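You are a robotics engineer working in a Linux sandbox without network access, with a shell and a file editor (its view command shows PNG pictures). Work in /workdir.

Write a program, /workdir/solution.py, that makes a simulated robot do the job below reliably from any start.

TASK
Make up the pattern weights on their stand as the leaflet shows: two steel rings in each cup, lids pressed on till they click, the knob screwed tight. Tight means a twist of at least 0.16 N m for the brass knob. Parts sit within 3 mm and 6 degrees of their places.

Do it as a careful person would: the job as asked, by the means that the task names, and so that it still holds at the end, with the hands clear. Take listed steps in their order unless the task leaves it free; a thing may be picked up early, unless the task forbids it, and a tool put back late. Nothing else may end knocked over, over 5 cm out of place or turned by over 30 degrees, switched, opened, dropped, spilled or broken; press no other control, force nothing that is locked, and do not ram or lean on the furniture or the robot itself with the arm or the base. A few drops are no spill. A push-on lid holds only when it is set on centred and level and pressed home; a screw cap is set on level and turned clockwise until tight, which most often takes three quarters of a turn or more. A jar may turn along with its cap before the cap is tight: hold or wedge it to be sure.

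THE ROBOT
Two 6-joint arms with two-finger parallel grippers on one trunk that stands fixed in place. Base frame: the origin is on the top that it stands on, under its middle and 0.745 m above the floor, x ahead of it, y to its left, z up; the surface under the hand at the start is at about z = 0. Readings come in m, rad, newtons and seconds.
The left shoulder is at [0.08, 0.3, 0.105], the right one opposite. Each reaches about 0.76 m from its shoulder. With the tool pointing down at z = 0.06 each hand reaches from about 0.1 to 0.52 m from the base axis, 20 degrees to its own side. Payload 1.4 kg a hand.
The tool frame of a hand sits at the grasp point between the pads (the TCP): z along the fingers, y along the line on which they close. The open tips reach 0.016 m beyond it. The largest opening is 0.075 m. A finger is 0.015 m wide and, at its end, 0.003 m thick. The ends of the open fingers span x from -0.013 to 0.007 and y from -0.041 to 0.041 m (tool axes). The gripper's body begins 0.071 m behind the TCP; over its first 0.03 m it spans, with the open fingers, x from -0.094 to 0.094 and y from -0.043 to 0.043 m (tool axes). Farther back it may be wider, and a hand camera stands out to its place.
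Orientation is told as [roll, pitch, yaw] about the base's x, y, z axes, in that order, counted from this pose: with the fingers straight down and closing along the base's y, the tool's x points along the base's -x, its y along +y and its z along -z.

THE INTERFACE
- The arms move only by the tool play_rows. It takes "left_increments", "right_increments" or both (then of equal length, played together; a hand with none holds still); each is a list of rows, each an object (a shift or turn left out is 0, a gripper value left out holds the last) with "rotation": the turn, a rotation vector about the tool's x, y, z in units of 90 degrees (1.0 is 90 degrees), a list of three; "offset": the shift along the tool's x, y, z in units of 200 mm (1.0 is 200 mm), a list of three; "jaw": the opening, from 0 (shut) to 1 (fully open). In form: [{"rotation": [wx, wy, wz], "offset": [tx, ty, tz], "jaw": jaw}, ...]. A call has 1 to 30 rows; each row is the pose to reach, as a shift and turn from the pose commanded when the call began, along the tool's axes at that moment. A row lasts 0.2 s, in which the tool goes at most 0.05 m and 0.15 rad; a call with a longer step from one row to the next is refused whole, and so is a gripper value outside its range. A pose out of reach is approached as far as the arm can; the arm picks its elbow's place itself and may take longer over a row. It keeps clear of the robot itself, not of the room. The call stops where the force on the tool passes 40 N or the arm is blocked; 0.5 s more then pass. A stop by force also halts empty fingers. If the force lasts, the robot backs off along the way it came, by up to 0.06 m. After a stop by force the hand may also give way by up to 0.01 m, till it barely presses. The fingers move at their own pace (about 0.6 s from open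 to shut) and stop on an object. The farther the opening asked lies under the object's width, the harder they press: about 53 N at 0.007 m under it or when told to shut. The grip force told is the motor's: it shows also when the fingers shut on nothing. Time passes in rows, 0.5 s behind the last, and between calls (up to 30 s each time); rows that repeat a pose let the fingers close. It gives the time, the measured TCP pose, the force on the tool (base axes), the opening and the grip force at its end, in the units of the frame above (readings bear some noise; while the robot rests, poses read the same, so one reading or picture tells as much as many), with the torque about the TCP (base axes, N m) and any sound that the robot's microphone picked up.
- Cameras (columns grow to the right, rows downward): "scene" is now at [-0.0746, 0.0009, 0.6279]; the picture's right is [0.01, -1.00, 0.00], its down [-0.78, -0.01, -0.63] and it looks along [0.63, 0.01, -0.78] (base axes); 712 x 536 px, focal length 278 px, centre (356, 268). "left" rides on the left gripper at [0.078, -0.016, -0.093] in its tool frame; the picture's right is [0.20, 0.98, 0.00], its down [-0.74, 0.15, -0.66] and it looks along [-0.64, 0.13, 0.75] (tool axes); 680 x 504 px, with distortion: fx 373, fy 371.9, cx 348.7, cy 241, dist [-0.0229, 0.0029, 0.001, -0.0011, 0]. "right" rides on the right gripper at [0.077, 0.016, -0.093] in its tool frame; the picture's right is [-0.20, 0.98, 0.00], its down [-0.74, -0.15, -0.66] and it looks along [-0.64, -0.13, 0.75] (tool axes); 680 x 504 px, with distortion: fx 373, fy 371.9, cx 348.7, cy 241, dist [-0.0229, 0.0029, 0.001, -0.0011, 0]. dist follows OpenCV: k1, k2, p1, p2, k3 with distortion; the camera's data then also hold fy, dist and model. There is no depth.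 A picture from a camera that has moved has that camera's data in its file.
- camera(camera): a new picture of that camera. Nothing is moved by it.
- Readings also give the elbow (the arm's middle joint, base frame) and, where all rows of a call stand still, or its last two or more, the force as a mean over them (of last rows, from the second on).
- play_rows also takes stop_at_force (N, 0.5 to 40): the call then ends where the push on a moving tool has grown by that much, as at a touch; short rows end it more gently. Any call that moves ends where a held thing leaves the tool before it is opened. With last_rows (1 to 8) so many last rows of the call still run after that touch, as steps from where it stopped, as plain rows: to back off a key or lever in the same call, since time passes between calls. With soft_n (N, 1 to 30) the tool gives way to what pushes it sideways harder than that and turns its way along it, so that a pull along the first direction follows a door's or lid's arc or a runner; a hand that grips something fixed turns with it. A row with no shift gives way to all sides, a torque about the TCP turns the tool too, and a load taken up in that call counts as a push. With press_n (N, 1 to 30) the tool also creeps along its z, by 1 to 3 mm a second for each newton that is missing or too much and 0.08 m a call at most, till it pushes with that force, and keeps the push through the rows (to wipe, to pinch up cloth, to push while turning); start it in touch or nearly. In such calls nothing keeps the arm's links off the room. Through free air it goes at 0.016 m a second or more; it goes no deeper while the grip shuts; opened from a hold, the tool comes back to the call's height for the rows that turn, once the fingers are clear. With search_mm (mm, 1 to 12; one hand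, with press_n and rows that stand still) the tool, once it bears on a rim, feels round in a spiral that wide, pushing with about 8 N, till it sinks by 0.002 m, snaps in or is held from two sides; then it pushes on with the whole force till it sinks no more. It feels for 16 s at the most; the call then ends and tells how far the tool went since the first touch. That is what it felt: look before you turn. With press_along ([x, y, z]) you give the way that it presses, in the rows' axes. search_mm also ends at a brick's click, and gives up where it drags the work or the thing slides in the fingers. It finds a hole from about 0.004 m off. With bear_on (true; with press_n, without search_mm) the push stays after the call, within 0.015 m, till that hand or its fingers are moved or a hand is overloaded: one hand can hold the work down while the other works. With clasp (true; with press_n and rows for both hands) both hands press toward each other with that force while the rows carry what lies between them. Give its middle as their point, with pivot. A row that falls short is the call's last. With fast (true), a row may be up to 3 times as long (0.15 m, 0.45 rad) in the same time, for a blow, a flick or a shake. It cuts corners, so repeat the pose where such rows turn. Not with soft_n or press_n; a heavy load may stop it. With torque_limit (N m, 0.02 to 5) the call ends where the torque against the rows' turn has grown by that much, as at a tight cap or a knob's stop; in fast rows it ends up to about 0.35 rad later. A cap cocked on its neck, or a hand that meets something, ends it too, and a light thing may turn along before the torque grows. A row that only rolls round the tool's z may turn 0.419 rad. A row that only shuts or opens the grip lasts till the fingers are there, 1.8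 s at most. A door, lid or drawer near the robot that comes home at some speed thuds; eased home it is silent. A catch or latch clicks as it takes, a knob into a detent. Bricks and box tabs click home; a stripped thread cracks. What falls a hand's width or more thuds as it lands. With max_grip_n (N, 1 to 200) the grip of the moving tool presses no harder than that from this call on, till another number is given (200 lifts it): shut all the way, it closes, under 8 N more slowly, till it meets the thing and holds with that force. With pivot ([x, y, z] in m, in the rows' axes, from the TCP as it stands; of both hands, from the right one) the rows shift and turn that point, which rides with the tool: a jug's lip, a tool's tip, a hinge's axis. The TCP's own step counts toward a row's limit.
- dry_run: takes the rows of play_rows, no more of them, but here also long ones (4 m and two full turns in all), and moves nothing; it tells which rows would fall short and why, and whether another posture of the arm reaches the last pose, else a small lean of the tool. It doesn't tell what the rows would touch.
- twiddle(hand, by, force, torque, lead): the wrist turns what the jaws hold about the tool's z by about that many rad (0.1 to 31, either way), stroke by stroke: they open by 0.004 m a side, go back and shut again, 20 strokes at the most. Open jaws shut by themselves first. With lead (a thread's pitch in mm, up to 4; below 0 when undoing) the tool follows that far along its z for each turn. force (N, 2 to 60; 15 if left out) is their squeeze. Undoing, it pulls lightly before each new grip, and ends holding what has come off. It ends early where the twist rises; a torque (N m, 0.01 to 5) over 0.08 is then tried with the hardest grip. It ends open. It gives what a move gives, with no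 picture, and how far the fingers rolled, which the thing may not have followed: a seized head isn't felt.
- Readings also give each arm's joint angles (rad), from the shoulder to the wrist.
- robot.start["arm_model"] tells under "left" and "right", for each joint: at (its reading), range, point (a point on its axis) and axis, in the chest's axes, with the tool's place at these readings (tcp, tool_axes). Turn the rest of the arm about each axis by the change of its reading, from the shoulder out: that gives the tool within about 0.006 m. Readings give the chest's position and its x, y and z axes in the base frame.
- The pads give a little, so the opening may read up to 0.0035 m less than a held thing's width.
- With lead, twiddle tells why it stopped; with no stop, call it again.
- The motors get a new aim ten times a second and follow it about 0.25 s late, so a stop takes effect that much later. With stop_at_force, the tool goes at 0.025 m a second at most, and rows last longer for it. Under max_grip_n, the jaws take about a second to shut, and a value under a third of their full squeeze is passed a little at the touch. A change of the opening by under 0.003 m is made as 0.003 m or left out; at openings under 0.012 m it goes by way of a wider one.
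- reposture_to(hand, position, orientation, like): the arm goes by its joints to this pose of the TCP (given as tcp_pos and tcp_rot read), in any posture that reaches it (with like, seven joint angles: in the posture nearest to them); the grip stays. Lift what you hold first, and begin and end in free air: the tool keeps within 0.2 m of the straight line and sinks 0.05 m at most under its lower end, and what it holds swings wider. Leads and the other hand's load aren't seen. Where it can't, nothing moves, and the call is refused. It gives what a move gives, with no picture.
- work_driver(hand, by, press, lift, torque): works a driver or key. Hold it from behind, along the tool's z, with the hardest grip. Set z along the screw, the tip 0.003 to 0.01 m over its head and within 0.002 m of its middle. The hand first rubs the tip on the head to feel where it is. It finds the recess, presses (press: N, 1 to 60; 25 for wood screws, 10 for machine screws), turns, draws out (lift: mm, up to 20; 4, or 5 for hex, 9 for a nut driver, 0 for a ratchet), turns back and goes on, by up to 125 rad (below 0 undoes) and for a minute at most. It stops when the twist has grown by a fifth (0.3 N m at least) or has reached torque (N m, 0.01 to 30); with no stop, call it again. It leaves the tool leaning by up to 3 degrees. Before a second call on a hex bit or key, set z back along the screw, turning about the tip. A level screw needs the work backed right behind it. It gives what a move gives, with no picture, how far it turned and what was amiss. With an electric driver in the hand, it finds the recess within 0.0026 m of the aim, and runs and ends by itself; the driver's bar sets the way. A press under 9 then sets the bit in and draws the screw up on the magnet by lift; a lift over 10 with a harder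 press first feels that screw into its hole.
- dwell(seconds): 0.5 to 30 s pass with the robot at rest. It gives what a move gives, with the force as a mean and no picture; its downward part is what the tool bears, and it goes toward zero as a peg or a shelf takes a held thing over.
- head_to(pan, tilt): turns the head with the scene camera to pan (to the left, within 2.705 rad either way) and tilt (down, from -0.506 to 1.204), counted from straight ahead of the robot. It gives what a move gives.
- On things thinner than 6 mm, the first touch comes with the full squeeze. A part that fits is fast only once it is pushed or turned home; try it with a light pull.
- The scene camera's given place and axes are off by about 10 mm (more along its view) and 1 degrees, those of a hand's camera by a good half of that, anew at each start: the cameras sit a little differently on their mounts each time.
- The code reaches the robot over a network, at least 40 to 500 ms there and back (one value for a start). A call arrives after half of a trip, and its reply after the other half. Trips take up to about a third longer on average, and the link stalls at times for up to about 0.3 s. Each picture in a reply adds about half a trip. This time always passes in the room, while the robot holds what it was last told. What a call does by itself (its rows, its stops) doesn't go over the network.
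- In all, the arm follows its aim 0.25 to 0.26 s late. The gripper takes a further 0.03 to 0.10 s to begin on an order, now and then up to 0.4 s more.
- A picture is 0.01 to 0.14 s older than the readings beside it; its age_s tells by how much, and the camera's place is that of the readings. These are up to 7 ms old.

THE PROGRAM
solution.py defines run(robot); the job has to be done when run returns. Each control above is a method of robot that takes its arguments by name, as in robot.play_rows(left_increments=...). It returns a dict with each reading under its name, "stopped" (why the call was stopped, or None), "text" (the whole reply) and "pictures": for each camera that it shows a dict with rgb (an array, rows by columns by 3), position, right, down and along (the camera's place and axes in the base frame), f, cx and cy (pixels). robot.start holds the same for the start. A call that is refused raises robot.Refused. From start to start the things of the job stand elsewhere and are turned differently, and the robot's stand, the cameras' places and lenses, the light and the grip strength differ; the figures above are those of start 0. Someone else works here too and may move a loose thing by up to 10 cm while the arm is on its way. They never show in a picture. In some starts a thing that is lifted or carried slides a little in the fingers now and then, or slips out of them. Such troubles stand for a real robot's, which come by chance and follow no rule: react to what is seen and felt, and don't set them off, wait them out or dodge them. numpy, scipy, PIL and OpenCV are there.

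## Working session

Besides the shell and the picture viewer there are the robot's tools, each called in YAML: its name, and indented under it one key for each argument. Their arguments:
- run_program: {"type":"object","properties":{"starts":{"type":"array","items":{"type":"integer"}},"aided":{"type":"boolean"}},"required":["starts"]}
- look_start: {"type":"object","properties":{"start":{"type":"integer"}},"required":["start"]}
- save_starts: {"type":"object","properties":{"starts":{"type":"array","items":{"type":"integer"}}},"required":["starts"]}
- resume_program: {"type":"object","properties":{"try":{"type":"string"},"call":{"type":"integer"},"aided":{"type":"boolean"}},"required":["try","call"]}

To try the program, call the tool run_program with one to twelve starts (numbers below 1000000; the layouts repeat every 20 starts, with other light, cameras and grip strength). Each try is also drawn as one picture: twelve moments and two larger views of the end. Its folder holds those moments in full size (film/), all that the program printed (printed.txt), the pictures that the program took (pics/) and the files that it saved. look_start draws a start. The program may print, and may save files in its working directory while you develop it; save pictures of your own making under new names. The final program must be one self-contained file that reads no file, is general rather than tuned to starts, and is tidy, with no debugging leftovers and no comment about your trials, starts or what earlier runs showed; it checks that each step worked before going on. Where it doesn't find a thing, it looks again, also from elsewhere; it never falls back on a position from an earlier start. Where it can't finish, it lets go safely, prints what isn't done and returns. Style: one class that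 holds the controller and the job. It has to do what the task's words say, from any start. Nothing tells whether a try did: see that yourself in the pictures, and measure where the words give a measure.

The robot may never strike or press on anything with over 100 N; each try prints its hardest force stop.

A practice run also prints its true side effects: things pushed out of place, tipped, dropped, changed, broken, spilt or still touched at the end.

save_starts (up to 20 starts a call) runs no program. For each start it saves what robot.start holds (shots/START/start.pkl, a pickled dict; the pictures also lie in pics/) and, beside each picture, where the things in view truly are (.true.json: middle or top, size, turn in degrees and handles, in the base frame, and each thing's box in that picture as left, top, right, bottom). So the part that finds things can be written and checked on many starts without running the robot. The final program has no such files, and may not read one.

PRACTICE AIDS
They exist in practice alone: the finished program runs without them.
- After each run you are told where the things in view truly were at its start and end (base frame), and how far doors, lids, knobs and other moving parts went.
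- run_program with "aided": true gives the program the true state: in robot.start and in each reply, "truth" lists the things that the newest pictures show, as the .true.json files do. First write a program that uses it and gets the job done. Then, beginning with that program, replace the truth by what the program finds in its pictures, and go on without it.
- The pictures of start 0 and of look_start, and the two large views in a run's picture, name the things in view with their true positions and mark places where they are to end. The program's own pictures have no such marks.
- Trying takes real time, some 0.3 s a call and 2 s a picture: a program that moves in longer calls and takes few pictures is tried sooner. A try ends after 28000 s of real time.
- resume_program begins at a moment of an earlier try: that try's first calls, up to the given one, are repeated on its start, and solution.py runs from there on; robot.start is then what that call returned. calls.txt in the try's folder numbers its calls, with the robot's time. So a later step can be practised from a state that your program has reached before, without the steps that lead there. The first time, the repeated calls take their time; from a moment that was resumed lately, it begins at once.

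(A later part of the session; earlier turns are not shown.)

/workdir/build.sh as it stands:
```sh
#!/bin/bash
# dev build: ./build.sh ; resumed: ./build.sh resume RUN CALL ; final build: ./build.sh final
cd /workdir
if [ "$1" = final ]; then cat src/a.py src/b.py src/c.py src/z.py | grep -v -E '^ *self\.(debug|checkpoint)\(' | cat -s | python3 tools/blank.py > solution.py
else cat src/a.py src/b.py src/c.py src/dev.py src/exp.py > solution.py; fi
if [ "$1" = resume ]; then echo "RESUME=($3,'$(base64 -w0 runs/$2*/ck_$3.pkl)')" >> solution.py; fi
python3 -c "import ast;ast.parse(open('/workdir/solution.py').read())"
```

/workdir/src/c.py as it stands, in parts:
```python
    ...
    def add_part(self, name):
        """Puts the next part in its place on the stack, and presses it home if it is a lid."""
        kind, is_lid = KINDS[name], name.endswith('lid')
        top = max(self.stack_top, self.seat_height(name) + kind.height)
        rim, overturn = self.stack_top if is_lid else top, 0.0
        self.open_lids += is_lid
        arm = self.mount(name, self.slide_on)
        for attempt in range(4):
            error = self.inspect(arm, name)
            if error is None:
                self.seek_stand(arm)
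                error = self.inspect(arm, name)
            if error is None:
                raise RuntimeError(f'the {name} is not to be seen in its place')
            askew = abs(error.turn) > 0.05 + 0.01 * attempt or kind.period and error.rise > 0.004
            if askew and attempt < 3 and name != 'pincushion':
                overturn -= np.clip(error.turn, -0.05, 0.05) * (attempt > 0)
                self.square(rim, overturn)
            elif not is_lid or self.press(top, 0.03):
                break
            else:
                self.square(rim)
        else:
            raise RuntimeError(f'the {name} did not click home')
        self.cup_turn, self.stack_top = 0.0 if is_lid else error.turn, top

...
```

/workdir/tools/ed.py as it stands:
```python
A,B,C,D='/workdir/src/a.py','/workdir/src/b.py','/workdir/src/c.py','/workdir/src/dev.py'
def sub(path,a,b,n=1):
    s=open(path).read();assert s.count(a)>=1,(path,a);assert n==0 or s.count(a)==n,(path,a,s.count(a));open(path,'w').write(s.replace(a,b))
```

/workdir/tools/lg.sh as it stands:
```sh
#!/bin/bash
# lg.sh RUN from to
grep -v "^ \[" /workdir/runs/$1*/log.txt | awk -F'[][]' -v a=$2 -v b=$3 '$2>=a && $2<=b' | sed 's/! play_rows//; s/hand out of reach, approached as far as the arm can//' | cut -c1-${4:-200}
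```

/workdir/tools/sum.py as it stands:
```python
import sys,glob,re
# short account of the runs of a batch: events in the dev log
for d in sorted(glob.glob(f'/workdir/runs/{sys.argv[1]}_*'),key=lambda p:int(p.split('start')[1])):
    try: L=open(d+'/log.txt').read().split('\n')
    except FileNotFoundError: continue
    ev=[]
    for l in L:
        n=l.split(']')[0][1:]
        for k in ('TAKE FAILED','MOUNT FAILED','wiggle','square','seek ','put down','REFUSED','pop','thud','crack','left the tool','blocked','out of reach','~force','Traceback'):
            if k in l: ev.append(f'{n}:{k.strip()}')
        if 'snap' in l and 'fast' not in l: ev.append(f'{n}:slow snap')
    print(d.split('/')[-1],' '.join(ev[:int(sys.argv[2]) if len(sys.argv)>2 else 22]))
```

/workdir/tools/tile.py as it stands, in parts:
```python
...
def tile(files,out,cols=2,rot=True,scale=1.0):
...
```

View /workdir/runs/059_start113/film.png

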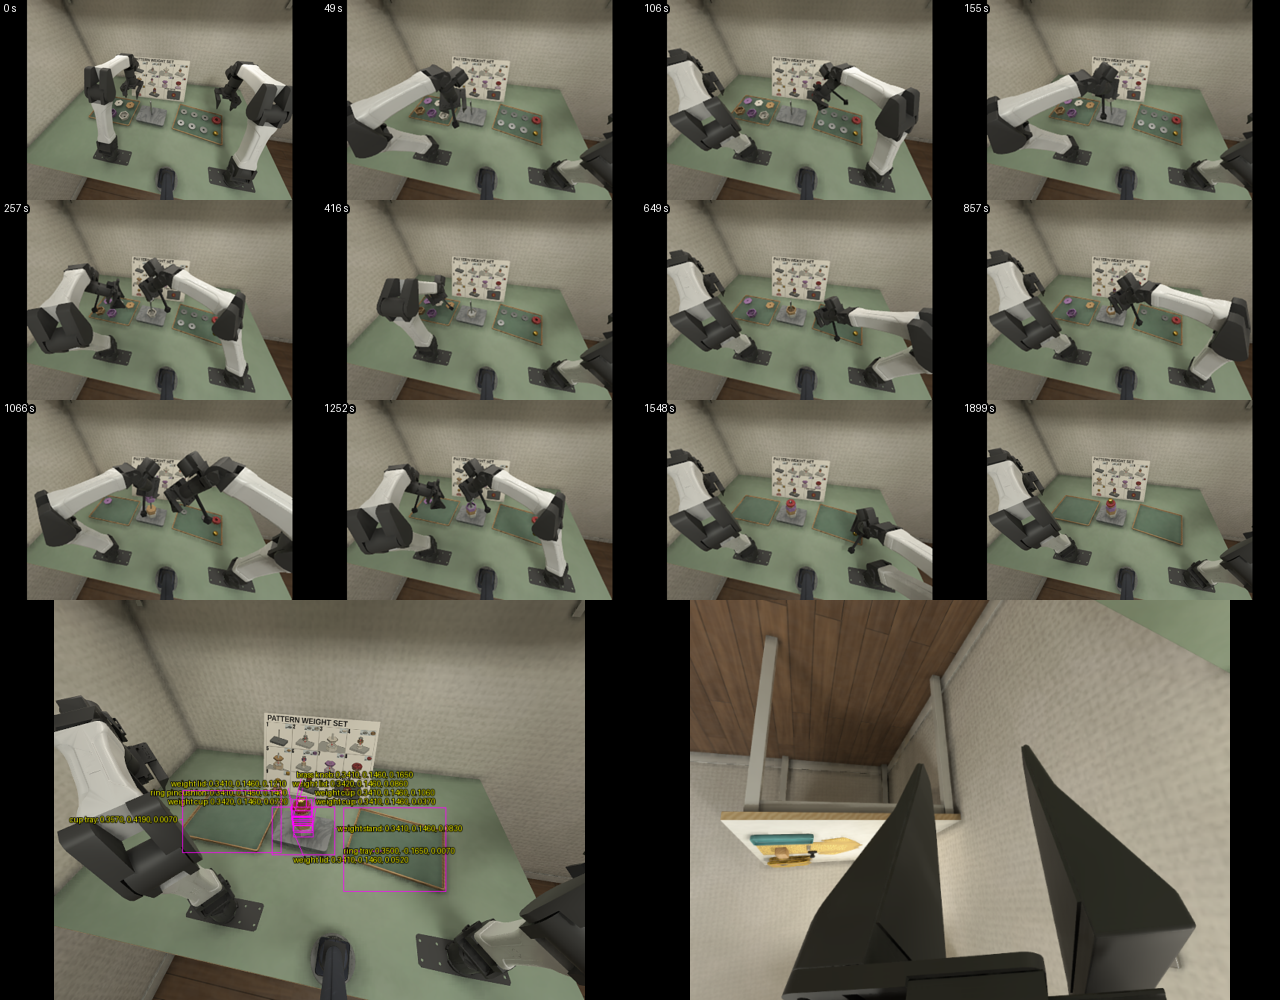

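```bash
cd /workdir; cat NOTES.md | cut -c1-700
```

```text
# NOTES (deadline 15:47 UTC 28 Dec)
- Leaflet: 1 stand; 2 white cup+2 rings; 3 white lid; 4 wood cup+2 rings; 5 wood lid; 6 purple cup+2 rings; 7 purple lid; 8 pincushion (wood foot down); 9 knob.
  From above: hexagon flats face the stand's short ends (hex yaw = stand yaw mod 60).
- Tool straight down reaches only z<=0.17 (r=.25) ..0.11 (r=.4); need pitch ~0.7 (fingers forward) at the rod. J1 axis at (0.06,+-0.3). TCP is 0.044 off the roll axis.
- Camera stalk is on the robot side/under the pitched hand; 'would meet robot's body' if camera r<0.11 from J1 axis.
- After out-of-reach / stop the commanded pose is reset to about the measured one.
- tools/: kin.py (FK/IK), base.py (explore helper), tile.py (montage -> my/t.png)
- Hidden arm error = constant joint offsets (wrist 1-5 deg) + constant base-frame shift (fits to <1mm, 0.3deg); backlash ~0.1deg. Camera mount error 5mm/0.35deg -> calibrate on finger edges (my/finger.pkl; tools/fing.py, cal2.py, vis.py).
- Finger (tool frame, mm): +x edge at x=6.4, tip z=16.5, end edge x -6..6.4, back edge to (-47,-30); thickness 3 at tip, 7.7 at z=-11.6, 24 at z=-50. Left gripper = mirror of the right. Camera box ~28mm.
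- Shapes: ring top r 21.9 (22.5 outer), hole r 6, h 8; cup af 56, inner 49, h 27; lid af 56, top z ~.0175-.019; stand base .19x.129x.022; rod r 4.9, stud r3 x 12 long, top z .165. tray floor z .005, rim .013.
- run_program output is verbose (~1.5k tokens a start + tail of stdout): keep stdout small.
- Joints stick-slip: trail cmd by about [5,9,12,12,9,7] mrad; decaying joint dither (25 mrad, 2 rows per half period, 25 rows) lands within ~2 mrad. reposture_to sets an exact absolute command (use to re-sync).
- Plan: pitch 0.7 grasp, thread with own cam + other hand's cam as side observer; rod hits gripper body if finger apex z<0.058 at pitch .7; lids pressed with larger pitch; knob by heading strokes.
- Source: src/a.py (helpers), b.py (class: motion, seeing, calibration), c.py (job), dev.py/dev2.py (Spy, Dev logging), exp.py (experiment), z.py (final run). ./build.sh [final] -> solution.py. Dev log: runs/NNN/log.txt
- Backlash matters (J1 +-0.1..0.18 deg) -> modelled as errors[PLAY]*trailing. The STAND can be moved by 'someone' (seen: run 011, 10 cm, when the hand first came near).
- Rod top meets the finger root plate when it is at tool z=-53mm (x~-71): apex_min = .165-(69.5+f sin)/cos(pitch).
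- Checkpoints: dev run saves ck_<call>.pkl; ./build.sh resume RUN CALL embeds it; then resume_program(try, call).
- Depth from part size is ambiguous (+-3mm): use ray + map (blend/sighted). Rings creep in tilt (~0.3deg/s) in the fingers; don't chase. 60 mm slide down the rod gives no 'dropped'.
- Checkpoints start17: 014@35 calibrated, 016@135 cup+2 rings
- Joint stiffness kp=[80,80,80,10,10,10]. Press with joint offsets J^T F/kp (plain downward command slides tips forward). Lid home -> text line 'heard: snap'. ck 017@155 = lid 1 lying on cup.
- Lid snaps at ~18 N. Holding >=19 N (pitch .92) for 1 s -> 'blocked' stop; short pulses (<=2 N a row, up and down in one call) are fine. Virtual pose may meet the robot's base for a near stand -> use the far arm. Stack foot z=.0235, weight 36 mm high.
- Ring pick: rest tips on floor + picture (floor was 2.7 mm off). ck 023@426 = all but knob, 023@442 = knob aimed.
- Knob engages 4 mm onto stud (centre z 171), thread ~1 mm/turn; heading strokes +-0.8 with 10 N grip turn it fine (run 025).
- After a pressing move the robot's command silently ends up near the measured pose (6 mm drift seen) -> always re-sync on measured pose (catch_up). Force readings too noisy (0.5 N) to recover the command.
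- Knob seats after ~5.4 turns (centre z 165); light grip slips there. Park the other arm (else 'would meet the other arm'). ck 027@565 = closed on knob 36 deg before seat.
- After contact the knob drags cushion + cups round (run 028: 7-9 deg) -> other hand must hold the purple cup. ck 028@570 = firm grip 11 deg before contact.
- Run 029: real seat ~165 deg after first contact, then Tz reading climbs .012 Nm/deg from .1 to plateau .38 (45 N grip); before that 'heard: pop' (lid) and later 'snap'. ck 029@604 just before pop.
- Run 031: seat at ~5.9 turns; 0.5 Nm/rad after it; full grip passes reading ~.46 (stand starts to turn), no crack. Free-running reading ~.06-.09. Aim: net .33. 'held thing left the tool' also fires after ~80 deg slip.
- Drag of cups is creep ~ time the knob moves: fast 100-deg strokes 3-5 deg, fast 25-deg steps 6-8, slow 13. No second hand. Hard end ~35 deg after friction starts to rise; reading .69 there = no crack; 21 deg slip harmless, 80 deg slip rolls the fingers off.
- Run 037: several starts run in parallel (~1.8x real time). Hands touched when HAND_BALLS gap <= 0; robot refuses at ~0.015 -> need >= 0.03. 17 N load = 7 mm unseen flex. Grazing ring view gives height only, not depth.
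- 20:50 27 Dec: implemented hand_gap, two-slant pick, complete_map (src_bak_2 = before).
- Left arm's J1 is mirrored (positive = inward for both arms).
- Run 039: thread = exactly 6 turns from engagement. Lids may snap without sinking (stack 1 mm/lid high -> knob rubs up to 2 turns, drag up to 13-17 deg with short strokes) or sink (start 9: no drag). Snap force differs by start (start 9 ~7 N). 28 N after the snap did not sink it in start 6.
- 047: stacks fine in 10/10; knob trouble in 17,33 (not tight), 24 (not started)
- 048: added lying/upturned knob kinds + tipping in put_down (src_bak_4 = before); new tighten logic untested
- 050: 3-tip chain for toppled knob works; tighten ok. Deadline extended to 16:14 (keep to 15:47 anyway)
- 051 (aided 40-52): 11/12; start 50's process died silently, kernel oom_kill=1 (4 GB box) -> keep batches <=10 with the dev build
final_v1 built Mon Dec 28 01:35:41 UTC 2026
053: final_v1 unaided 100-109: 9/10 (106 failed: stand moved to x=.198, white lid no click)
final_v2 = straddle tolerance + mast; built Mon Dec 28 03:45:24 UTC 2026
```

```bash
cd /workdir; ls runs/059_start111/film runs/059_start111/pics | head -30; ls runs/059_start111/pics | tail -12; tail -30 runs/059_start111/calls.txt | tr '\n' ';'; echo; tail -30 runs/059_start112/calls.txt | tr '\n' ';'
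```

```text
runs/059_start111/film:
00_0s.png
01_44s.png
02_80s.png
03_148s.png
04_244s.png
05_384s.png
06_531s.png
07_722s.png
08_893s.png
09_1107s.png
10_1297s.png
11_1555s.png

runs/059_start111/pics:
000_left.json
000_left.png
000_right.json
000_right.png
000_scene.json
000_scene.png
009_scene.json
009_scene.png
013_left.json
013_left.png
017_left.json
017_left.png
020_left.json
020_left.png
023_left.json
555_left.json
555_left.png
567_right.json
567_right.png
571_right.json
571_right.png
576_right.json
576_right.png
587_right.json
587_right.png
588_left.json
588_left.png
577 1484.0 s play_rows;578 1486.6 s play_rows;579 1489.2 s play_rows;580 1491.7 s play_rows;581 1494.3 s play_rows;582 1498.3 s play_rows;583 1499.8 s play_rows;584 1502.2 s play_rows;585 1504.6 s play_rows;586 1506.5 s play_rows;587 1510.8 s play_rows;588 1512.1 s play_rows;589 1514.5 s play_rows;590 1516.9 s play_rows;591 1518.9 s play_rows;592 1522.9 s play_rows;593 1524.3 s play_rows;594 1526.7 s play_rows;595 1529.1 s play_rows;596 1531.1 s play_rows;597 1535.3 s play_rows;598 1536.7 s play_rows;599 1539.0 s play_rows;600 1541.7 s play_rows;601 1543.0 s play_rows;602 1545.0 s play_rows;603 1546.2 s play_rows;604 1547.4 s play_rows;605 1549.2 s play_rows;606 1554.6 s play_rows;
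567 1557.1 s play_rows;568 1559.8 s play_rows;569 1562.4 s play_rows;570 1565.1 s play_rows;571 1567.7 s play_rows;572 1571.8 s play_rows;573 1573.2 s play_rows;574 1575.7 s play_rows;575 1578.1 s play_rows;576 1580.0 s play_rows;577 1584.2 s play_rows;578 1585.6 s play_rows;579 1588.1 s play_rows;580 1590.5 s play_rows;581 1592.4 s play_rows;582 1596.6 s play_rows;583 1598.0 s play_rows;584 1600.5 s play_rows;585 1602.9 s play_rows;586 1604.8 s play_rows;587 1609.0 s play_rows;588 1610.5 s play_rows;589 1612.9 s play_rows;590 1615.3 s play_rows;591 1617.2 s play_rows;592 1618.6 s play_rows;593 1619.8 s play_rows;594 1621.7 s play_rows;595 1628.3 s play_rows;596 1629.8 s play_rows;
```

```bash
cd /workdir; ls runs/059_start111/pics/*.png | tail -14 | xargs -n1 basename | tr '\n' ' '; echo; ls runs/059_start112/pics/*.png | tail -14 | xargs -n1 basename | tr '\n' ' '; echo; awk '$1>=535 && $1<=592' runs/059_start111/calls.txt | tr '\n' ';'; cat tools/tile.py
```

```text
494_left.png 498_left.png 508_left.png 509_right.png 523_left.png 539_right.png 544_right.png 554_right.png 555_left.png 567_right.png 571_right.png 576_right.png 587_right.png 588_left.png 
499_left.png 500_right.png 503_left.png 504_right.png 515_left.png 530_right.png 535_right.png 543_right.png 544_left.png 558_right.png 561_right.png 567_right.png 578_right.png 579_left.png 
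535 1308.2 s play_rows;536 1309.6 s play_rows;537 1314.2 s play_rows;538 1315.2 s play_rows;539 1316.2 s play_rows;540 1317.5 s play_rows;541 1321.6 s play_rows;542 1323.0 s play_rows;543 1328.2 s play_rows;544 1332.4 s play_rows;545 1337.6 s play_rows;546 1341.8 s play_rows;547 1347.2 s play_rows;548 1351.4 s play_rows;549 1356.6 s play_rows;550 1360.8 s play_rows;551 1366.2 s play_rows;552 1370.4 s play_rows;553 1376.0 s play_rows;554 1380.3 s play_rows;555 1385.5 s play_rows;556 1389.5 s play_rows;557 1394.9 s play_rows;558 1399.1 s play_rows;559 1404.5 s play_rows;560 1408.8 s play_rows;561 1414.0 s play_rows;562 1418.2 s play_rows;563 1423.4 s play_rows;564 1427.6 s play_rows;565 1432.8 s play_rows;566 1437.0 s play_rows;567 1438.4 s play_rows;568 1443.8 s play_rows;569 1448.0 s play_rows;570 1453.5 s play_rows;571 1457.7 s play_rows;572 1462.9 s play_rows;573 1467.1 s play_rows;574 1472.3 s play_rows;575 1476.3 s play_rows;576 1480.5 s play_rows;577 1484.0 s play_rows;578 1486.6 s play_rows;579 1489.2 s play_rows;580 1491.7 s play_rows;581 1494.3 s play_rows;582 1498.3 s play_rows;583 1499.8 s play_rows;584 1502.2 s play_rows;585 1504.6 s play_rows;586 1506.5 s play_rows;587 1510.8 s play_rows;588 1512.1 s play_rows;589 1514.5 s play_rows;590 1516.9 s play_rows;591 1518.9 s play_rows;592 1522.9 s play_rows;import sys,cv2,numpy as np
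def tile(files,out,cols=2,rot=True,scale=1.0):
    ims=[]
    for f in files:
        im=cv2.imread(f) if isinstance(f,str) else f
        if rot and isinstance(f,str) and 'scene' not in f: im=im[::-1,::-1].copy()
        im=cv2.resize(im,(int(680*scale),int(504*scale)),interpolation=cv2.INTER_AREA)
        if isinstance(f,str): cv2.putText(im,f.split('/')[-1][:-4],(5,15),0,0.5,(0,0,255),1)
        ims.append(im)
    while len(ims)%cols: ims.append(ims[0]*0)
    cv2.imwrite(out,np.vstack([np.hstack(ims[i:i+cols]) for i in range(0,len(ims),cols)]))
if __name__=='__main__':
    d=sys.argv[1]; cols=int(sys.argv[2]); sc=float(sys.argv[3])
    import glob
    fs=[]
    for a in sys.argv[4:]: fs+=sorted(glob.glob(f'/workdir/runs/{d}*/pics/{a}*.png'))
    tile(fs,'/workdir/my/t.png',cols,True,sc)
```

```bash
cd /workdir; python3 - <<'E'
import sys;sys.path.insert(0,'tools')
from tile import *
tile(['runs/059_start111/pics/567_right.png','runs/059_start111/pics/588_left.png','runs/059_start112/pics/558_right.png','runs/059_start112/pics/579_left.png'],'my/t.png',2,True,0.9)
E
```

```text
(no output)
```

View /workdir/my/t.png

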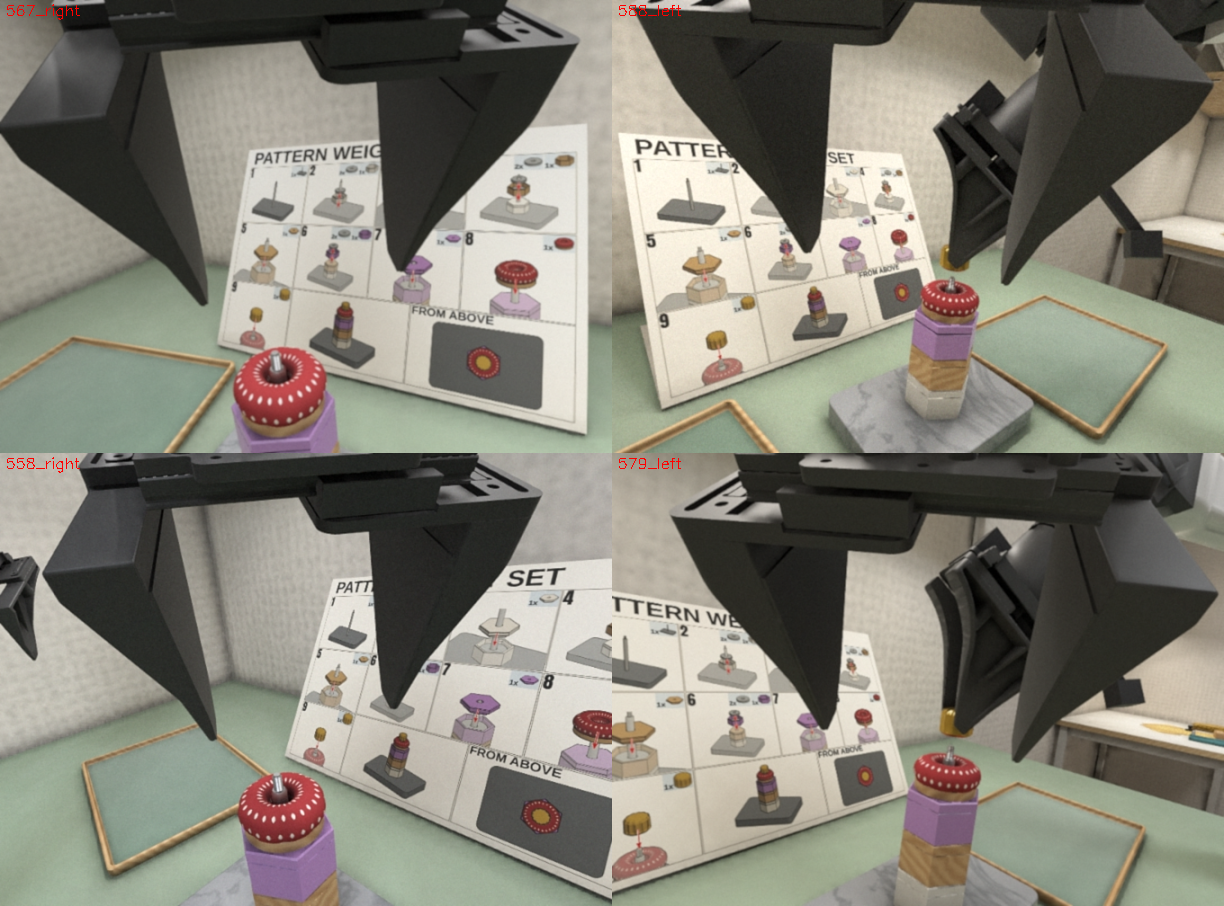

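```bash
cd /workdir; for d in runs/059_*; do echo -n "$(basename $d):$(ls $d/pics/*scene.png | wc -l) "; done; echo; ./build.sh; df -h /workdir | tail -1; du -sh runs
```

```text
059_start110:2 059_start111:3 059_start112:2 059_start113:2 059_start114:3 059_start115:2 059_start116:2 059_start117:2 059_start118:2 059_start119:3 
/dev/vda        252G   15G   67G  18% /
13G	runs
```

run_program:
  starts: [120,121,122,123,124,125,126,127,128,129]
  aided: true

```text
start 120: the program ran to its end; ended at 1741 s after 629 calls; force stops 0; side effects: none; picture: runs/060_start120/film.png
truly, at the start (base frame, m): weight stand middle [0.395, 0.078, 0.083], turned -102.0 degrees; weight cup middle [0.3, 0.301, 0.018], turned -101.0 degrees; steel ring middle [0.324, -0.131, 0.009], turned -91.0 degrees; steel ring middle [0.419, -0.133, 0.009], turned -91.0 degrees; weight cup middle [0.333, 0.482, 0.018], turned -101.0 degrees; steel ring middle [0.323, -0.203, 0.009], turned -91.0 degrees; steel ring middle [0.418, -0.205, 0.009], turned -91.0 degrees; weight cup middle [0.316, 0.391, 0.018], turned -101.0 degrees; steel ring middle [0.322, -0.275, 0.009], turned -91.0 degrees; steel ring middle [0.417, -0.277, 0.009], turned -91.0 degrees; ring pincushion middle [0.415, -0.346, 0.018], turned -91.0 degrees; weight lid middle [0.415, 0.373, 0.012], turned -101.0 degrees; weight lid middle [0.398, 0.282, 0.012], turned -101.0 degrees; weight lid middle [0.431, 0.463, 0.012], turned -101.0 degrees; brass knob middle [0.32, -0.344, 0.015], turned -91.0 degrees; ring tray middle [0.372, -0.237, 0.007], turned -91.0 degrees
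truly, at the end (base frame, m): weight stand middle [0.395, 0.078, 0.083], turned -102.0 degrees; weight cup middle [0.396, 0.079, 0.037], turned -162.0 degrees; weight cup middle [0.395, 0.079, 0.072], turned -162.0 degrees; weight cup middle [0.396, 0.079, 0.106], turned -163.0 degrees; ring pincushion middle [0.395, 0.078, 0.14], turned -35.0 degrees; weight lid middle [0.396, 0.079, 0.052], turned -162.0 degrees; weight lid middle [0.395, 0.079, 0.086], turned -103.0 degrees; weight lid middle [0.396, 0.079, 0.121], turned -162.0 degrees; brass knob middle [0.395, 0.078, 0.165], turned -32.0 degrees; cup tray middle [0.365, 0.382, 0.007], turned -101.0 degrees; ring tray middle [0.372, -0.237, 0.007], turned -91.0 degrees

start 121: the program ran to its end; ended at 1479 s after 562 calls; force stops 0; side effects: none; picture: runs/060_start121/film.png
truly, at the start (base frame, m): weight stand middle [0.356, -0.032, 0.083], turned -82.0 degrees; weight cup middle [0.345, 0.164, 0.018], turned -77.0 degrees; steel ring middle [0.325, -0.211, 0.009], turned -85.0 degrees; steel ring middle [0.42, -0.204, 0.009], turned -85.0 degrees; weight cup middle [0.304, 0.344, 0.018], turned -77.0 degrees; steel ring middle [0.331, -0.283, 0.009], turned -85.0 degrees; steel ring middle [0.426, -0.275, 0.009], turned -85.0 degrees; weight cup middle [0.324, 0.254, 0.018], turned -77.0 degrees; steel ring middle [0.337, -0.355, 0.009], turned -85.0 degrees; steel ring middle [0.431, -0.347, 0.009], turned -85.0 degrees; ring pincushion middle [0.437, -0.416, 0.018], turned -85.0 degrees; weight lid middle [0.422, 0.276, 0.012], turned -77.0 degrees; weight lid middle [0.442, 0.187, 0.012], turned -77.0 degrees; weight lid middle [0.401, 0.366, 0.012], turned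 -77.0 degrees; brass knob middle [0.342, -0.423, 0.015], turned -85.0 degrees; cup tray middle [0.373, 0.265, 0.007], turned -77.0 degrees
truly, at the end (base frame, m): weight stand middle [0.356, -0.032, 0.083], turned -82.0 degrees; weight cup middle [0.356, -0.032, 0.037], turned -82.0 degrees; weight cup middle [0.355, -0.032, 0.072], turned -82.0 degrees; weight cup middle [0.356, -0.032, 0.106], turned -142.0 degrees; ring pincushion middle [0.355, -0.032, 0.14], turned -26.0 degrees; weight lid middle [0.356, -0.032, 0.052], turned -142.0 degrees; weight lid middle [0.355, -0.032, 0.086], turned -142.0 degrees; weight lid middle [0.356, -0.032, 0.121], turned -142.0 degrees; brass knob middle [0.356, -0.032, 0.165], turned -10.0 degrees; ring tray middle [0.384, -0.311, 0.007], turned -85.0 degrees; cup tray middle [0.373, 0.265, 0.007], turned -77.0 degrees

start 122: the program ran to its end; ended at 1704 s after 607 calls; force stops 0; side effects: none; picture: runs/060_start122/film.png
truly, at the start (base frame, m): weight stand middle [0.324, 0.078, 0.083], turned -85.0 degrees; weight cup middle [0.236, 0.266, 0.018], turned -91.0 degrees; steel ring middle [0.295, -0.104, 0.009], turned -103.0 degrees; steel ring middle [0.388, -0.125, 0.009], turned -103.0 degrees; steel ring middle [0.279, -0.174, 0.009], turned -103.0 degrees; steel ring middle [0.372, -0.195, 0.009], turned -103.0 degrees; weight cup middle [0.238, 0.358, 0.018], turned -91.0 degrees; steel ring middle [0.263, -0.244, 0.009], turned -103.0 degrees; steel ring middle [0.356, -0.265, 0.009], turned -103.0 degrees; ring pincushion middle [0.34, -0.333, 0.018], turned -103.0 degrees; weight lid middle [0.338, 0.356, 0.012], turned -91.0 degrees; weight lid middle [0.336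, 0.264, 0.012], turned -91.0 degrees; weight lid middle [0.34, 0.448, 0.012], turned -91.0 degrees; brass knob middle [0.248, -0.312, 0.015], turned -103.0 degrees; ring tray middle [0.32, -0.217, 0.007], turned -103.0 degrees; cup tray middle [0.288, 0.357, 0.007], turned -91.0 degrees
truly, at the end (base frame, m): weight stand middle [0.324, 0.078, 0.083], turned -85.0 degrees; weight cup middle [0.324, 0.077, 0.037], turned 155.0 degrees; weight cup middle [0.325, 0.078, 0.072], turned -145.0 degrees; weight cup middle [0.323, 0.078, 0.106], turned 155.0 degrees; ring pincushion middle [0.324, 0.077, 0.14], turned -39.0 degrees; weight lid middle [0.324, 0.077, 0.052], turned 155.0 degrees; weight lid middle [0.325, 0.078, 0.086], turned -145.0 degrees; weight lid middle [0.323, 0.078, 0.121], turned 155.0 degrees; brass knob middle [0.324, 0.078, 0.165], turned -7.0 degrees; cup tray middle [0.288, 0.357, 0.007], turned -91.0 degrees; ring tray middle [0.321, -0.217, 0.007], turned -103.0 degrees

start 123: the program ran to its end; ended at 1520 s after 560 calls; force stops 0; side effects: none; picture: runs/060_start123/film.png
truly, at the start (base frame, m): weight stand middle [0.288, -0.018, 0.083], turned -95.0 degrees; weight cup middle [0.26, 0.169, 0.018], turned -91.0 degrees; steel ring middle [0.263, -0.229, 0.009], turned -86.0 degrees; steel ring middle [0.357, -0.222, 0.009], turned -86.0 degrees; weight cup middle [0.264, 0.353, 0.018], turned -91.0 degrees; steel ring middle [0.268, -0.301, 0.009], turned -86.0 degrees; steel ring middle [0.363, -0.293, 0.009], turned -86.0 degrees; weight cup middle [0.262, 0.261, 0.018], turned -91.0 degrees; steel ring middle [0.274, -0.372, 0.009], turned -86.0 degrees; steel ring middle [0.368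, -0.365, 0.009], turned -86.0 degrees; ring pincushion middle [0.374, -0.434, 0.018], turned -86.0 degrees; weight lid middle [0.362, 0.258, 0.012], turned -91.0 degrees; weight lid middle [0.36, 0.166, 0.012], turned -91.0 degrees; weight lid middle [0.364, 0.35, 0.012], turned -91.0 degrees; ring tray middle [0.32, -0.33, 0.007], turned -86.0 degrees; cup tray middle [0.312, 0.26, 0.007], turned -91.0 degrees
truly, at the end (base frame, m): weight stand middle [0.288, -0.018, 0.083], turned -95.0 degrees; weight cup middle [0.288, -0.018, 0.037], turned -155.0 degrees; weight cup middle [0.287, -0.018, 0.072], turned 145.0 degrees; weight cup middle [0.288, -0.018, 0.106], turned -95.0 degrees; ring pincushion middle [0.287, -0.018, 0.14], turned -11.0 degrees; weight lid middle [0.288, -0.018, 0.052], turned -156.0 degrees; weight lid middle [0.287, -0.018, 0.086], turned -155.0 degrees; weight lid middle [0.288, -0.018, 0.121], turned -155.0 degrees; brass knob middle [0.288, -0.018, 0.165], turned -2.0 degrees; ring tray middle [0.321, -0.329, 0.007], turned -86.0 degrees; cup tray middle [0.312, 0.26, 0.007], turned -91.0 degrees

start 124: the program ran to its end; ended at 1491 s after 566 calls; force stops 0; side effects: none; picture: runs/060_start124/film.png
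truly, at the start (base frame, m): weight stand middle [0.359, 0.072, 0.083], turned -91.0 degrees; weight cup middle [0.279, 0.299, 0.018], turned -105.0 degrees; steel ring middle [0.29, -0.105, 0.009], turned -88.0 degrees; steel ring middle [0.385, -0.102, 0.009], turned -88.0 degrees; weight cup middle [0.326, 0.477, 0.018], turned -105.0 degrees; steel ring middle [0.293, -0.177, 0.009], turned -88.0 degrees; steel ring middle [0.388, -0.174, 0.009], turned -88.0 degrees; weight cup middle [0.302, 0.388, 0.018], turned -105.0 degrees; steel ring middle [0.295, -0.249, 0.009], turned -88.0 degrees; steel ring middle [0.39, -0.246, 0.009], turned -88.0 degrees; ring pincushion middle [0.393, -0.315, 0.018], turned -88.0 degrees; weight lid middle [0.399, 0.363, 0.012], turned -105.0 degrees; weight lid middle [0.376, 0.274, 0.012], turned -105.0 degrees; weight lid middle [0.423, 0.452, 0.012], turned -105.0 degrees; brass knob middle [0.298, -0.318, 0.015], turned -88.0 degrees; cup tray middle [0.351, 0.375, 0.007], turned -105.0 degrees
truly, at the end (base frame, m): weight stand middle [0.359, 0.072, 0.083], turned -91.0 degrees; weight cup middle [0.36, 0.072, 0.037], turned 150.0 degrees; weight cup middle [0.36, 0.071, 0.072], turned 149.0 degrees; weight cup middle [0.359, 0.071, 0.106], turned 149.0 degrees; ring pincushion middle [0.36, 0.072, 0.14], turned -19.0 degrees; weight lid middle [0.36, 0.072, 0.052], turned 150.0 degrees; weight lid middle [0.36, 0.071, 0.086], turned -151.0 degrees; weight lid middle [0.359, 0.071, 0.121], turned 149.0 degrees; brass knob middle [0.359, 0.072, 0.165], turned -16.0 degrees; cup tray middle [0.351, 0.375, 0.007], turned -105.0 degrees; ring tray middle [0.344, -0.208, 0.007], turned -88.0 degrees

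start 125: the program ran to its end; ended at 1630 s after 600 calls; force stops 0; side effects: none; picture: runs/060_start125/film.png
truly, at the start (base frame, m): weight stand middle [0.387, 0.086, 0.083], turned -78.0 degrees; weight cup middle [0.294, 0.295, 0.018], turned -82.0 degrees; steel ring middle [0.282, -0.138, 0.009], turned -80.0 degrees; steel ring middle [0.375, -0.121, 0.009], turned -80.0 degrees; steel ring middle [0.295, -0.209, 0.009], turned -80.0 degrees; steel ring middle [0.388, -0.191, 0.009], turned -80.0 degrees; weight cup middle [0.282, 0.386, 0.018], turned -82.0 degrees; steel ring middle [0.308, -0.279, 0.009], turned -80.0 degrees; steel ring middle [0.401, -0.262, 0.009], turned -80.0 degrees; ring pincushion middle [0.414, -0.33, 0.018], turned -80.0 degrees; weight lid middle [0.381, 0.4, 0.012], turned -82.0 degrees; weight lid middle [0.393, 0.308, 0.012], turned -82.0 degrees; weight lid middle [0.368, 0.491, 0.012], turned -82.0 degrees; brass knob middle [0.32, -0.347, 0.015], turned -80.0 degrees; ring tray middle [0.35, -0.232, 0.007], turned -80.0 degrees; cup tray middle [0.331, 0.393, 0.007], turned -82.0 degrees
truly, at the end (base frame, m): weight stand middle [0.387, 0.086, 0.083], turned -78.0 degrees; weight cup middle [0.386, 0.086, 0.037], turned -78.0 degrees; weight cup middle [0.387, 0.086, 0.072], turned 162.0 degrees; weight cup middle [0.386, 0.086, 0.106], turned 162.0 degrees; ring pincushion middle [0.386, 0.086, 0.14], turned -25.0 degrees; weight lid middle [0.386, 0.086, 0.052], turned -138.0 degrees; weight lid middle [0.387, 0.086, 0.086], turned -138.0 degrees; weight lid middle [0.386, 0.086, 0.121], turned -138.0 degrees; brass knob middle [0.387, 0.086, 0.165], turned -23.0 degrees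; cup tray middle [0.331, 0.393, 0.007], turned -82.0 degrees; ring tray middle [0.35, -0.232, 0.007], turned -80.0 degrees

start 126: the program ran to its end; ended at 1556 s after 577 calls; force stops 0; side effects: none; picture: runs/060_start126/film.png
truly, at the start (base frame, m): weight stand middle [0.248, -0.024, 0.083], turned -94.0 degrees; weight cup middle [0.198, 0.165, 0.018], turned -94.0 degrees; steel ring middle [0.234, -0.193, 0.009], turned -99.0 degrees; steel ring middle [0.328, -0.209, 0.009], turned -99.0 degrees; weight cup middle [0.212, 0.349, 0.018], turned -94.0 degrees; steel ring middle [0.223, -0.264, 0.009], turned -99.0 degrees; steel ring middle [0.317, -0.28, 0.009], turned -99.0 degrees; weight cup middle [0.205, 0.257, 0.018], turned -94.0 degrees; steel ring middle [0.211, -0.335, 0.009], turned -99.0 degrees; steel ring middle [0.305, -0.351, 0.009], turned -99.0 degrees; ring pincushion middle [0.294, -0.419, 0.018], turned -99.0 degrees; weight lid middle [0.305, 0.249, 0.012], turned -94.0 degrees; weight lid middle [0.298, 0.158, 0.012], turned -94.0 degrees; weight lid middle [0.312, 0.341, 0.012], turned -94.0 degrees; ring tray middle [0.267, -0.305, 0.007], turned -99.0 degrees; cup tray middle [0.255, 0.253, 0.007], turned -94.0 degrees
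truly, at the end (base frame, m): weight stand middle [0.248, -0.025, 0.083], turned -95.0 degrees; weight cup middle [0.248, -0.025, 0.037], turned -155.0 degrees; weight cup middle [0.248, -0.025, 0.072], turned -95.0 degrees; weight cup middle [0.248, -0.025, 0.106], turned 145.0 degrees; ring pincushion middle [0.248, -0.025, 0.14], turned -18.0 degrees; weight lid middle [0.248, -0.025, 0.052], turned -155.0 degrees; weight lid middle [0.248, -0.025, 0.086], turned -155.0 degrees; weight lid middle [0.248, -0.025, 0.121], turned -155.0 degrees; brass knob middle [0.248, -0.025, 0.165], turned 37.0 degrees; ring tray middle [0.267, -0.305, 0.007], turned -99.0 degrees; cup tray middle [0.255, 0.253, 0.007], turned -94.0 degrees

start 127: the program ran to its end; ended at 1637 s after 568 calls; force stops 0; side effects: none; picture: runs/060_start127/film.png
truly, at the start (base frame, m): weight stand middle [0.36, -0.006, 0.083], turned -84.0 degrees; weight cup middle [0.289, 0.191, 0.018], turned -93.0 degrees; steel ring middle [0.3, -0.196, 0.009], turned -89.0 degrees; steel ring middle [0.395, -0.194, 0.009], turned -89.0 degrees; weight cup middle [0.299, 0.375, 0.018], turned -93.0 degrees; steel ring middle [0.301, -0.268, 0.009], turned -89.0 degrees; steel ring middle [0.396, -0.266, 0.009], turned -89.0 degrees; weight cup middle [0.294, 0.283, 0.018], turned -93.0 degrees; steel ring middle [0.303, -0.34, 0.009], turned -89.0 degrees; steel ring middle [0.398, -0.338, 0.009], turned -89.0 degrees; ring pincushion middle [0.399, -0.407, 0.018], turned -89.0 degrees; weight lid middle [0.394, 0.277, 0.012], turned -93.0 degrees; weight lid middle [0.389, 0.185, 0.012], turned -93.0 degrees; weight lid middle [0.399, 0.369, 0.012], turned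 -93.0 degrees; brass knob middle [0.304, -0.409, 0.015], turned -89.0 degrees; cup tray middle [0.344, 0.28, 0.007], turned -93.0 degrees
truly, at the end (base frame, m): weight stand middle [0.36, -0.006, 0.083], turned -84.0 degrees; weight cup middle [0.36, -0.005, 0.037], turned -144.0 degrees; weight cup middle [0.36, -0.005, 0.072], turned -144.0 degrees; weight cup middle [0.36, -0.006, 0.106], turned -84.0 degrees; ring pincushion middle [0.36, -0.006, 0.14], turned -27.0 degrees; weight lid middle [0.36, -0.005, 0.052], turned -144.0 degrees; weight lid middle [0.36, -0.005, 0.086], turned -144.0 degrees; weight lid middle [0.359, -0.006, 0.121], turned -144.0 degrees; brass knob middle [0.36, -0.006, 0.165], turned -21.0 degrees; cup tray middle [0.344, 0.28, 0.007], turned -93.0 degrees; ring tray middle [0.353, -0.299, 0.007], turned -89.0 degrees

start 128: the program ran to its end; ended at 2066 s after 692 calls; force stops 0; side effects: none; picture: runs/060_start128/film.png
truly, at the start (base frame, m): weight stand middle [0.388, 0.019, 0.083], turned -105.0 degrees; weight cup middle [0.343, 0.237, 0.018], turned -79.0 degrees; steel ring middle [0.298, -0.173, 0.009], turned -92.0 degrees; steel ring middle [0.393, -0.176, 0.009], turned -92.0 degrees; weight cup middle [0.307, 0.417, 0.018], turned -79.0 degrees; steel ring middle [0.295, -0.244, 0.009], turned -92.0 degrees; steel ring middle [0.39, -0.248, 0.009], turned -92.0 degrees; weight cup middle [0.325, 0.327, 0.018], turned -79.0 degrees; steel ring middle [0.292, -0.316, 0.009], turned -92.0 degrees; steel ring middle [0.387, -0.32, 0.009], turned -92.0 degrees; ring pincushion middle [0.385, -0.389, 0.018], turned -92.0 degrees; weight lid middle [0.423, 0.347, 0.012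], turned -79.0 degrees; weight lid middle [0.441, 0.256, 0.012], turned -79.0 degrees; weight lid middle [0.405, 0.437, 0.012], turned -79.0 degrees; brass knob middle [0.29, -0.385, 0.015], turned -92.0 degrees; cup tray middle [0.374, 0.337, 0.007], turned -79.0 degrees
truly, at the end (base frame, m): weight stand middle [0.388, 0.019, 0.083], turned -105.0 degrees; weight cup middle [0.388, 0.019, 0.037], turned -105.0 degrees; weight cup middle [0.388, 0.018, 0.072], turned -105.0 degrees; weight cup middle [0.388, 0.019, 0.106], turned -105.0 degrees; ring pincushion middle [0.388, 0.019, 0.14], turned -21.0 degrees; weight lid middle [0.388, 0.019, 0.052], turned -105.0 degrees; weight lid middle [0.388, 0.018, 0.086], turned -105.0 degrees; weight lid middle [0.388, 0.019, 0.121], turned -105.0 degrees; brass knob middle [0.388, 0.019, 0.165], turned -19.0 degrees; cup tray middle [0.374, 0.337, 0.007], turned -79.0 degrees; ring tray middle [0.344, -0.279, 0.007], turned -92.0 degrees

start 129: the program ran to its end; ended at 1708 s after 585 calls; force stops 0; side effects: none; picture: runs/060_start129/film.png
truly, at the start (base frame, m): weight stand middle [0.34, -0.034, 0.083], turned -97.0 degrees; weight cup middle [0.272, 0.156, 0.018], turned -75.0 degrees; steel ring middle [0.264, -0.208, 0.009], turned -102.0 degrees; steel ring middle [0.357, -0.228, 0.009], turned -102.0 degrees; weight cup middle [0.224, 0.334, 0.018], turned -75.0 degrees; steel ring middle [0.25, -0.279, 0.009], turned -102.0 degrees; steel ring middle [0.343, -0.298, 0.009], turned -102.0 degrees; weight cup middle [0.248, 0.245, 0.018], turned -75.0 degrees; steel ring middle [0.235, -0.349, 0.009], turned -102.0 degrees; steel ring middle [0.328, -0.369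, 0.009], turned -102.0 degrees; ring pincushion middle [0.314, -0.436, 0.018], turned -102.0 degrees; weight lid middle [0.345, 0.271, 0.012], turned -75.0 degrees; weight lid middle [0.369, 0.182, 0.012], turned -75.0 degrees; weight lid middle [0.321, 0.36, 0.012], turned -75.0 degrees; cup tray middle [0.296, 0.258, 0.007], turned -75.0 degrees; ring tray middle [0.292, -0.321, 0.007], turned -102.0 degrees
truly, at the end (base frame, m): weight stand middle [0.34, -0.034, 0.083], turned -98.0 degrees; weight cup middle [0.339, -0.034, 0.037], turned -157.0 degrees; weight cup middle [0.34, -0.034, 0.072], turned 143.0 degrees; weight cup middle [0.34, -0.035, 0.106], turned -158.0 degrees; ring pincushion middle [0.34, -0.035, 0.14], turned -31.0 degrees; weight lid middle [0.339, -0.034, 0.052], turned -157.0 degrees; weight lid middle [0.34, -0.034, 0.086], turned -157.0 degrees; weight lid middle [0.34, -0.035, 0.121], turned -158.0 degrees; brass knob middle [0.34, -0.034, 0.165], turned 5.0 degrees; ring tray middle [0.293, -0.32, 0.007], turned -102.0 degrees; cup tray middle [0.296, 0.258, 0.007], turned -75.0 degrees
```

```bash
cd /workdir; python3 tools/sum.py 060 30
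```

```text
060_start120 224:wiggle 327:wiggle
060_start121 290:wiggle 558:out of reach
060_start122 
060_start123 552:left the tool
060_start124 501:~force
060_start125 
060_start126 10:out of reach 70:wiggle 564:left the tool 569:left the tool
060_start127 52:TAKE FAILED 55:seek
060_start128 162:wiggle 318:square 338:square 358:square 513:square 531:square 549:square
060_start129 353:left the tool 353:TAKE FAILED 357:seek
```

```bash
cd /workdir; tools/lg.sh 060_start128 300 385 230 | grep -v -E "settle|hover|view"; echo; tools/lg.sh 060_start126 555 577 200;  echo; tools/lg.sh 060_start123 540 560 200
```

```text
[306]   aim [0.7 0.3 9.5] bias [-0.   0.3  1.9] in_hand [ 6.7 -0.3 19. ] true [('stand', 388, 19, 83, -105.0, 0)] [('lid', 388, 20, 180, -104.0, 1)]
[307]   lower True lag [ 0.   0.8 -2.3] tip z 157.7 [1.6, -1.5, 0.1]
[308]   lower True lag [-0.4  0.7 -1.8] tip z 145.2 [-1.0, 0.7, -0.2]
[309]   lower True lag [-1.   1.6  2.2] tip z 95.3 [0.4, -0.5, 1.1]
[317]   inspect q 0.70/94 [-0.5 -1.9  4.7] yaw 0.5 tilt 0.8 [('stand', 388, 19, 83, -105.0, 0)] [('cup', 388, 19, 72, -105.0, 0), ('ring', 388, 18, 75, -60.0, 0), ('lid', 388, 18, 88, -105.0, 0)]
[318]    square left 0.85 -15.119333158084627
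[334]   inspect q 0.68/95 [-0.1 -0.7  4.9] yaw 0.5 tilt 0.9 [('stand', 388, 19, 83, -105.0, 0)] [('cup', 388, 18, 72, -105.0, 0), ('ring', 388, 18, 75, -60.0, 0), ('lid', 388, 18, 88, -105.0, 0)]
[336]   inspect q 0.81/95 [ 0.  -1.8  4.6] yaw 0.8 tilt 0.9 [('stand', 388, 19, 83, -105.0, 0)] [('cup', 388, 18, 72, -105.0, 0), ('ring', 388, 18, 75, -60.0, 0), ('lid', 388, 18, 88, -105.0, 0)]
[338]    square left 0.85 -15.873882997757272
[354]   inspect q 0.68/94 [ 0.4 -0.4  5.1] yaw -0.1 tilt 1.0 [('stand', 388, 19, 83, -105.0, 0)] [('cup', 388, 18, 72, -105.0, 0), ('ring', 388, 18, 75, -60.0, 0), ('lid', 388, 18, 88, -105.0, 0)]
[356]   inspect q 0.82/84 [ 0.  -1.6  4. ] yaw 0.3 tilt 0.9 [('stand', 388, 19, 83, -105.0, 0)] [('cup', 388, 18, 72, -105.0, 0), ('ring', 388, 18, 75, -60.0, 0), ('lid', 388, 18, 88, -105.0, 0)]
[358]    square left 0.85 -16.143933710712272
[374]   inspect q 0.74/95 [ 0.3 -0.9  4.7] yaw 0.5 tilt 1.1 [('stand', 388, 19, 83, -105.0, 0)] [('cup', 388, 18, 72, -105.0, 0), ('ring', 388, 18, 75, -60.0, 0), ('lid', 388, 18, 88, -105.0, 0)]
[374]   press left 0.6 -0.7064155832238928
[378]   touch [ 0.5 -0.8 10.4] [-0.8, -1.7, -0.8]
[379]    {'fast': True} None ['heard: snap']
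[379]   touch [ 3.8 -1.5  5.4] [2.2, -1.9, 1.0]
[381] checkpoint wooden lid 1111.2
[381]    fetch purple cup left [324.  329.6   5. ] 0.7 11

[555]    tighten h 15.9 tip [  1.3  -0.5 163.6]  Tz 0.05 o 0.027 s83:-94 c37:-154 c72:-94 c106:146 p140:-18 k165:105
[556]    tighten h 3.4 tip [  1.   -0.5 163.5]  Tz 0.01 o 0.027 s83:-94 c37:-154 c72:-94 c106:146 p140:-18 k165:93
[559]    tighten h 62.1 tip [  0.6   0.3 162. ]  Tz 0.22 o 0.027 s83:-94 c37:-154 c72:-94 c106:146 p140:-18 k165:48
[560]    tighten h 38.4 tip [  1.3   0.2 162.9]  Tz 0.35 o 0.0258 s83:-94 c37:-154 c72:-94 c106:146 p140:-18 k165:37
[563]    tighten h 84.5 tip [  1.4   6.  162.6]  Tz 0.2 o 0.0264 s83:-94 c37:-154 c72:-94 c106:146 p140:-18 k165:37
[564]    {'fast': True} stopped in row 5 (right hand): the held thing left the tool; the commanded pose is now the measured one []
[564]   ~play right 7 from [ 81.9 -11.9 182.6  89.1 122.3 -57.7] to [ 94.1 -18.2 189.5  79.3 157.7 -11.7] off [ 0.3 -0.1 -0.3 -7.5  0.2 -1. ]
[564]    tighten h 56.7 tip [  9.   14.  174.4]  Tz -0.02 o 0.0 s83:-94 c37:-154 c72:-94 c106:146 p140:-18 k165:37
[568]    tighten h 83.9 tip [  1.6   6.4 163. ]  Tz 0.07 o 0.0261 s83:-94 c37:-154 c72:-94 c106:146 p140:-18 k165:37
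[569]    {'fast': True} stopped in row 5 (right hand): the held thing left the tool; the commanded pose is now the measured one []
[569]   ~play right 7 from [ 81.8 -11.8 182.4  89.3 121.9 -58.3] to [ 94.  -18.2 189.5  79.3 157.2 -12.2] off [ 0.4 -0.1  0.4 -7.4 -0.7 -0.3]
[569]    tighten h 56.5 tip [  6.4  13.7 171.3]  Tz 0.05 o 0.0 s83:-95 c37:-154 c72:-94 c106:146 p140:-18 k165:37
[572]    tighten h 83.5 tip [  1.    4.8 161.9]  Tz 0.14 o 0.0264 s83:-95 c37:-154 c72:-94 c106:146 p140:-18 k165:37
[573]    tighten h 59.1 tip [  5.    6.1 162.2]  Tz 0.56 o 0.0264 s83:-95 c37:-155 c72:-95 c106:145 p140:-18 k165:37
[577] checkpoint knob 1556.2
[577] end 1556.2 902.6048910617828

[540]    tighten h 58.9 tip [  0.3   0.3 161.4]  Tz 0.05 o 0.0263 s83:-95 c37:-155 c72:145 c106:-95 p140:-11 k165:169
[541]    tighten h 13.7 tip [  0.4  -0.8 160.7]  Tz 0.04 o 0.0263 s83:-95 c37:-155 c72:145 c106:-95 p140:-11 k165:123
[542]    tighten h -0.5 tip [  0.3  -1.5 160.3]  Tz 0.06 o 0.0263 s83:-95 c37:-155 c72:145 c106:-95 p140:-11 k165:109
[546]    tighten h 59.6 tip [  0.2   0.1 164.1]  Tz 0.03 o 0.0259 s83:-95 c37:-155 c72:145 c106:-95 p140:-11 k165:61
[547]    tighten h 14.1 tip [  0.2  -1.2 163.2]  Tz 0.18 o 0.0259 s83:-95 c37:-155 c72:145 c106:-95 p140:-11 k165:15
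[548]    tighten h 0.5 tip [ -0.2  -1.3 163.4]  Tz 0.28 o 0.0259 s83:-95 c37:-155 c72:145 c106:-95 p140:-11 k165:1
[551]    tighten h 81.8 tip [  1.1   4.4 163.9]  Tz 0.09 o 0.0266 s83:-95 c37:-155 c72:145 c106:-95 p140:-11 k165:-2
[552]    {'fast': True} stopped in row 6 (right hand): the held thing left the tool; the commanded pose is now the measured one []
[552]   ~play right 7 from [ 74.9  -5.2 176.2  85.7 119.2 -44.1] to [ 86.1 -12.3 184.5  74.1 153.7   1.7] off [ 0.8  1.  -0.8 -6.5 -0.4 -0.2]
[552]    tighten h 54.5 tip [  7.1  14.6 170.4]  Tz 0.07 o 0.0 s83:-95 c37:-155 c72:145 c106:-95 p140:-11 k165:-1
[555]    tighten h 82.0 tip [  0.9   4.1 163.1]  Tz 0.14 o 0.0266 s83:-95 c37:-155 c72:145 c106:-95 p140:-11 k165:-2
[556]    tighten h 57.3 tip [  5.    6.2 163.5]  Tz 0.48 o 0.0263 s83:-95 c37:-155 c72:145 c106:-95 p140:-11 k165:-2
[560] checkpoint knob 1520.1
[560] end 1520.1 895.6828982830048
```

```bash
cd /workdir; python3 - <<'E'
import sys;sys.path.insert(0,'tools')
from ed import *
sub(C,"askew = abs(error.turn) > 0.05 + 0.01 * attempt or kind.period and error.rise > 0.004","askew = abs(error.turn) > 0.05 + 0.01 * attempt or kind.period and error.rise > 0.004 + 0.002 * attempt")
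E
./build.sh
```

```text
(no output)
```

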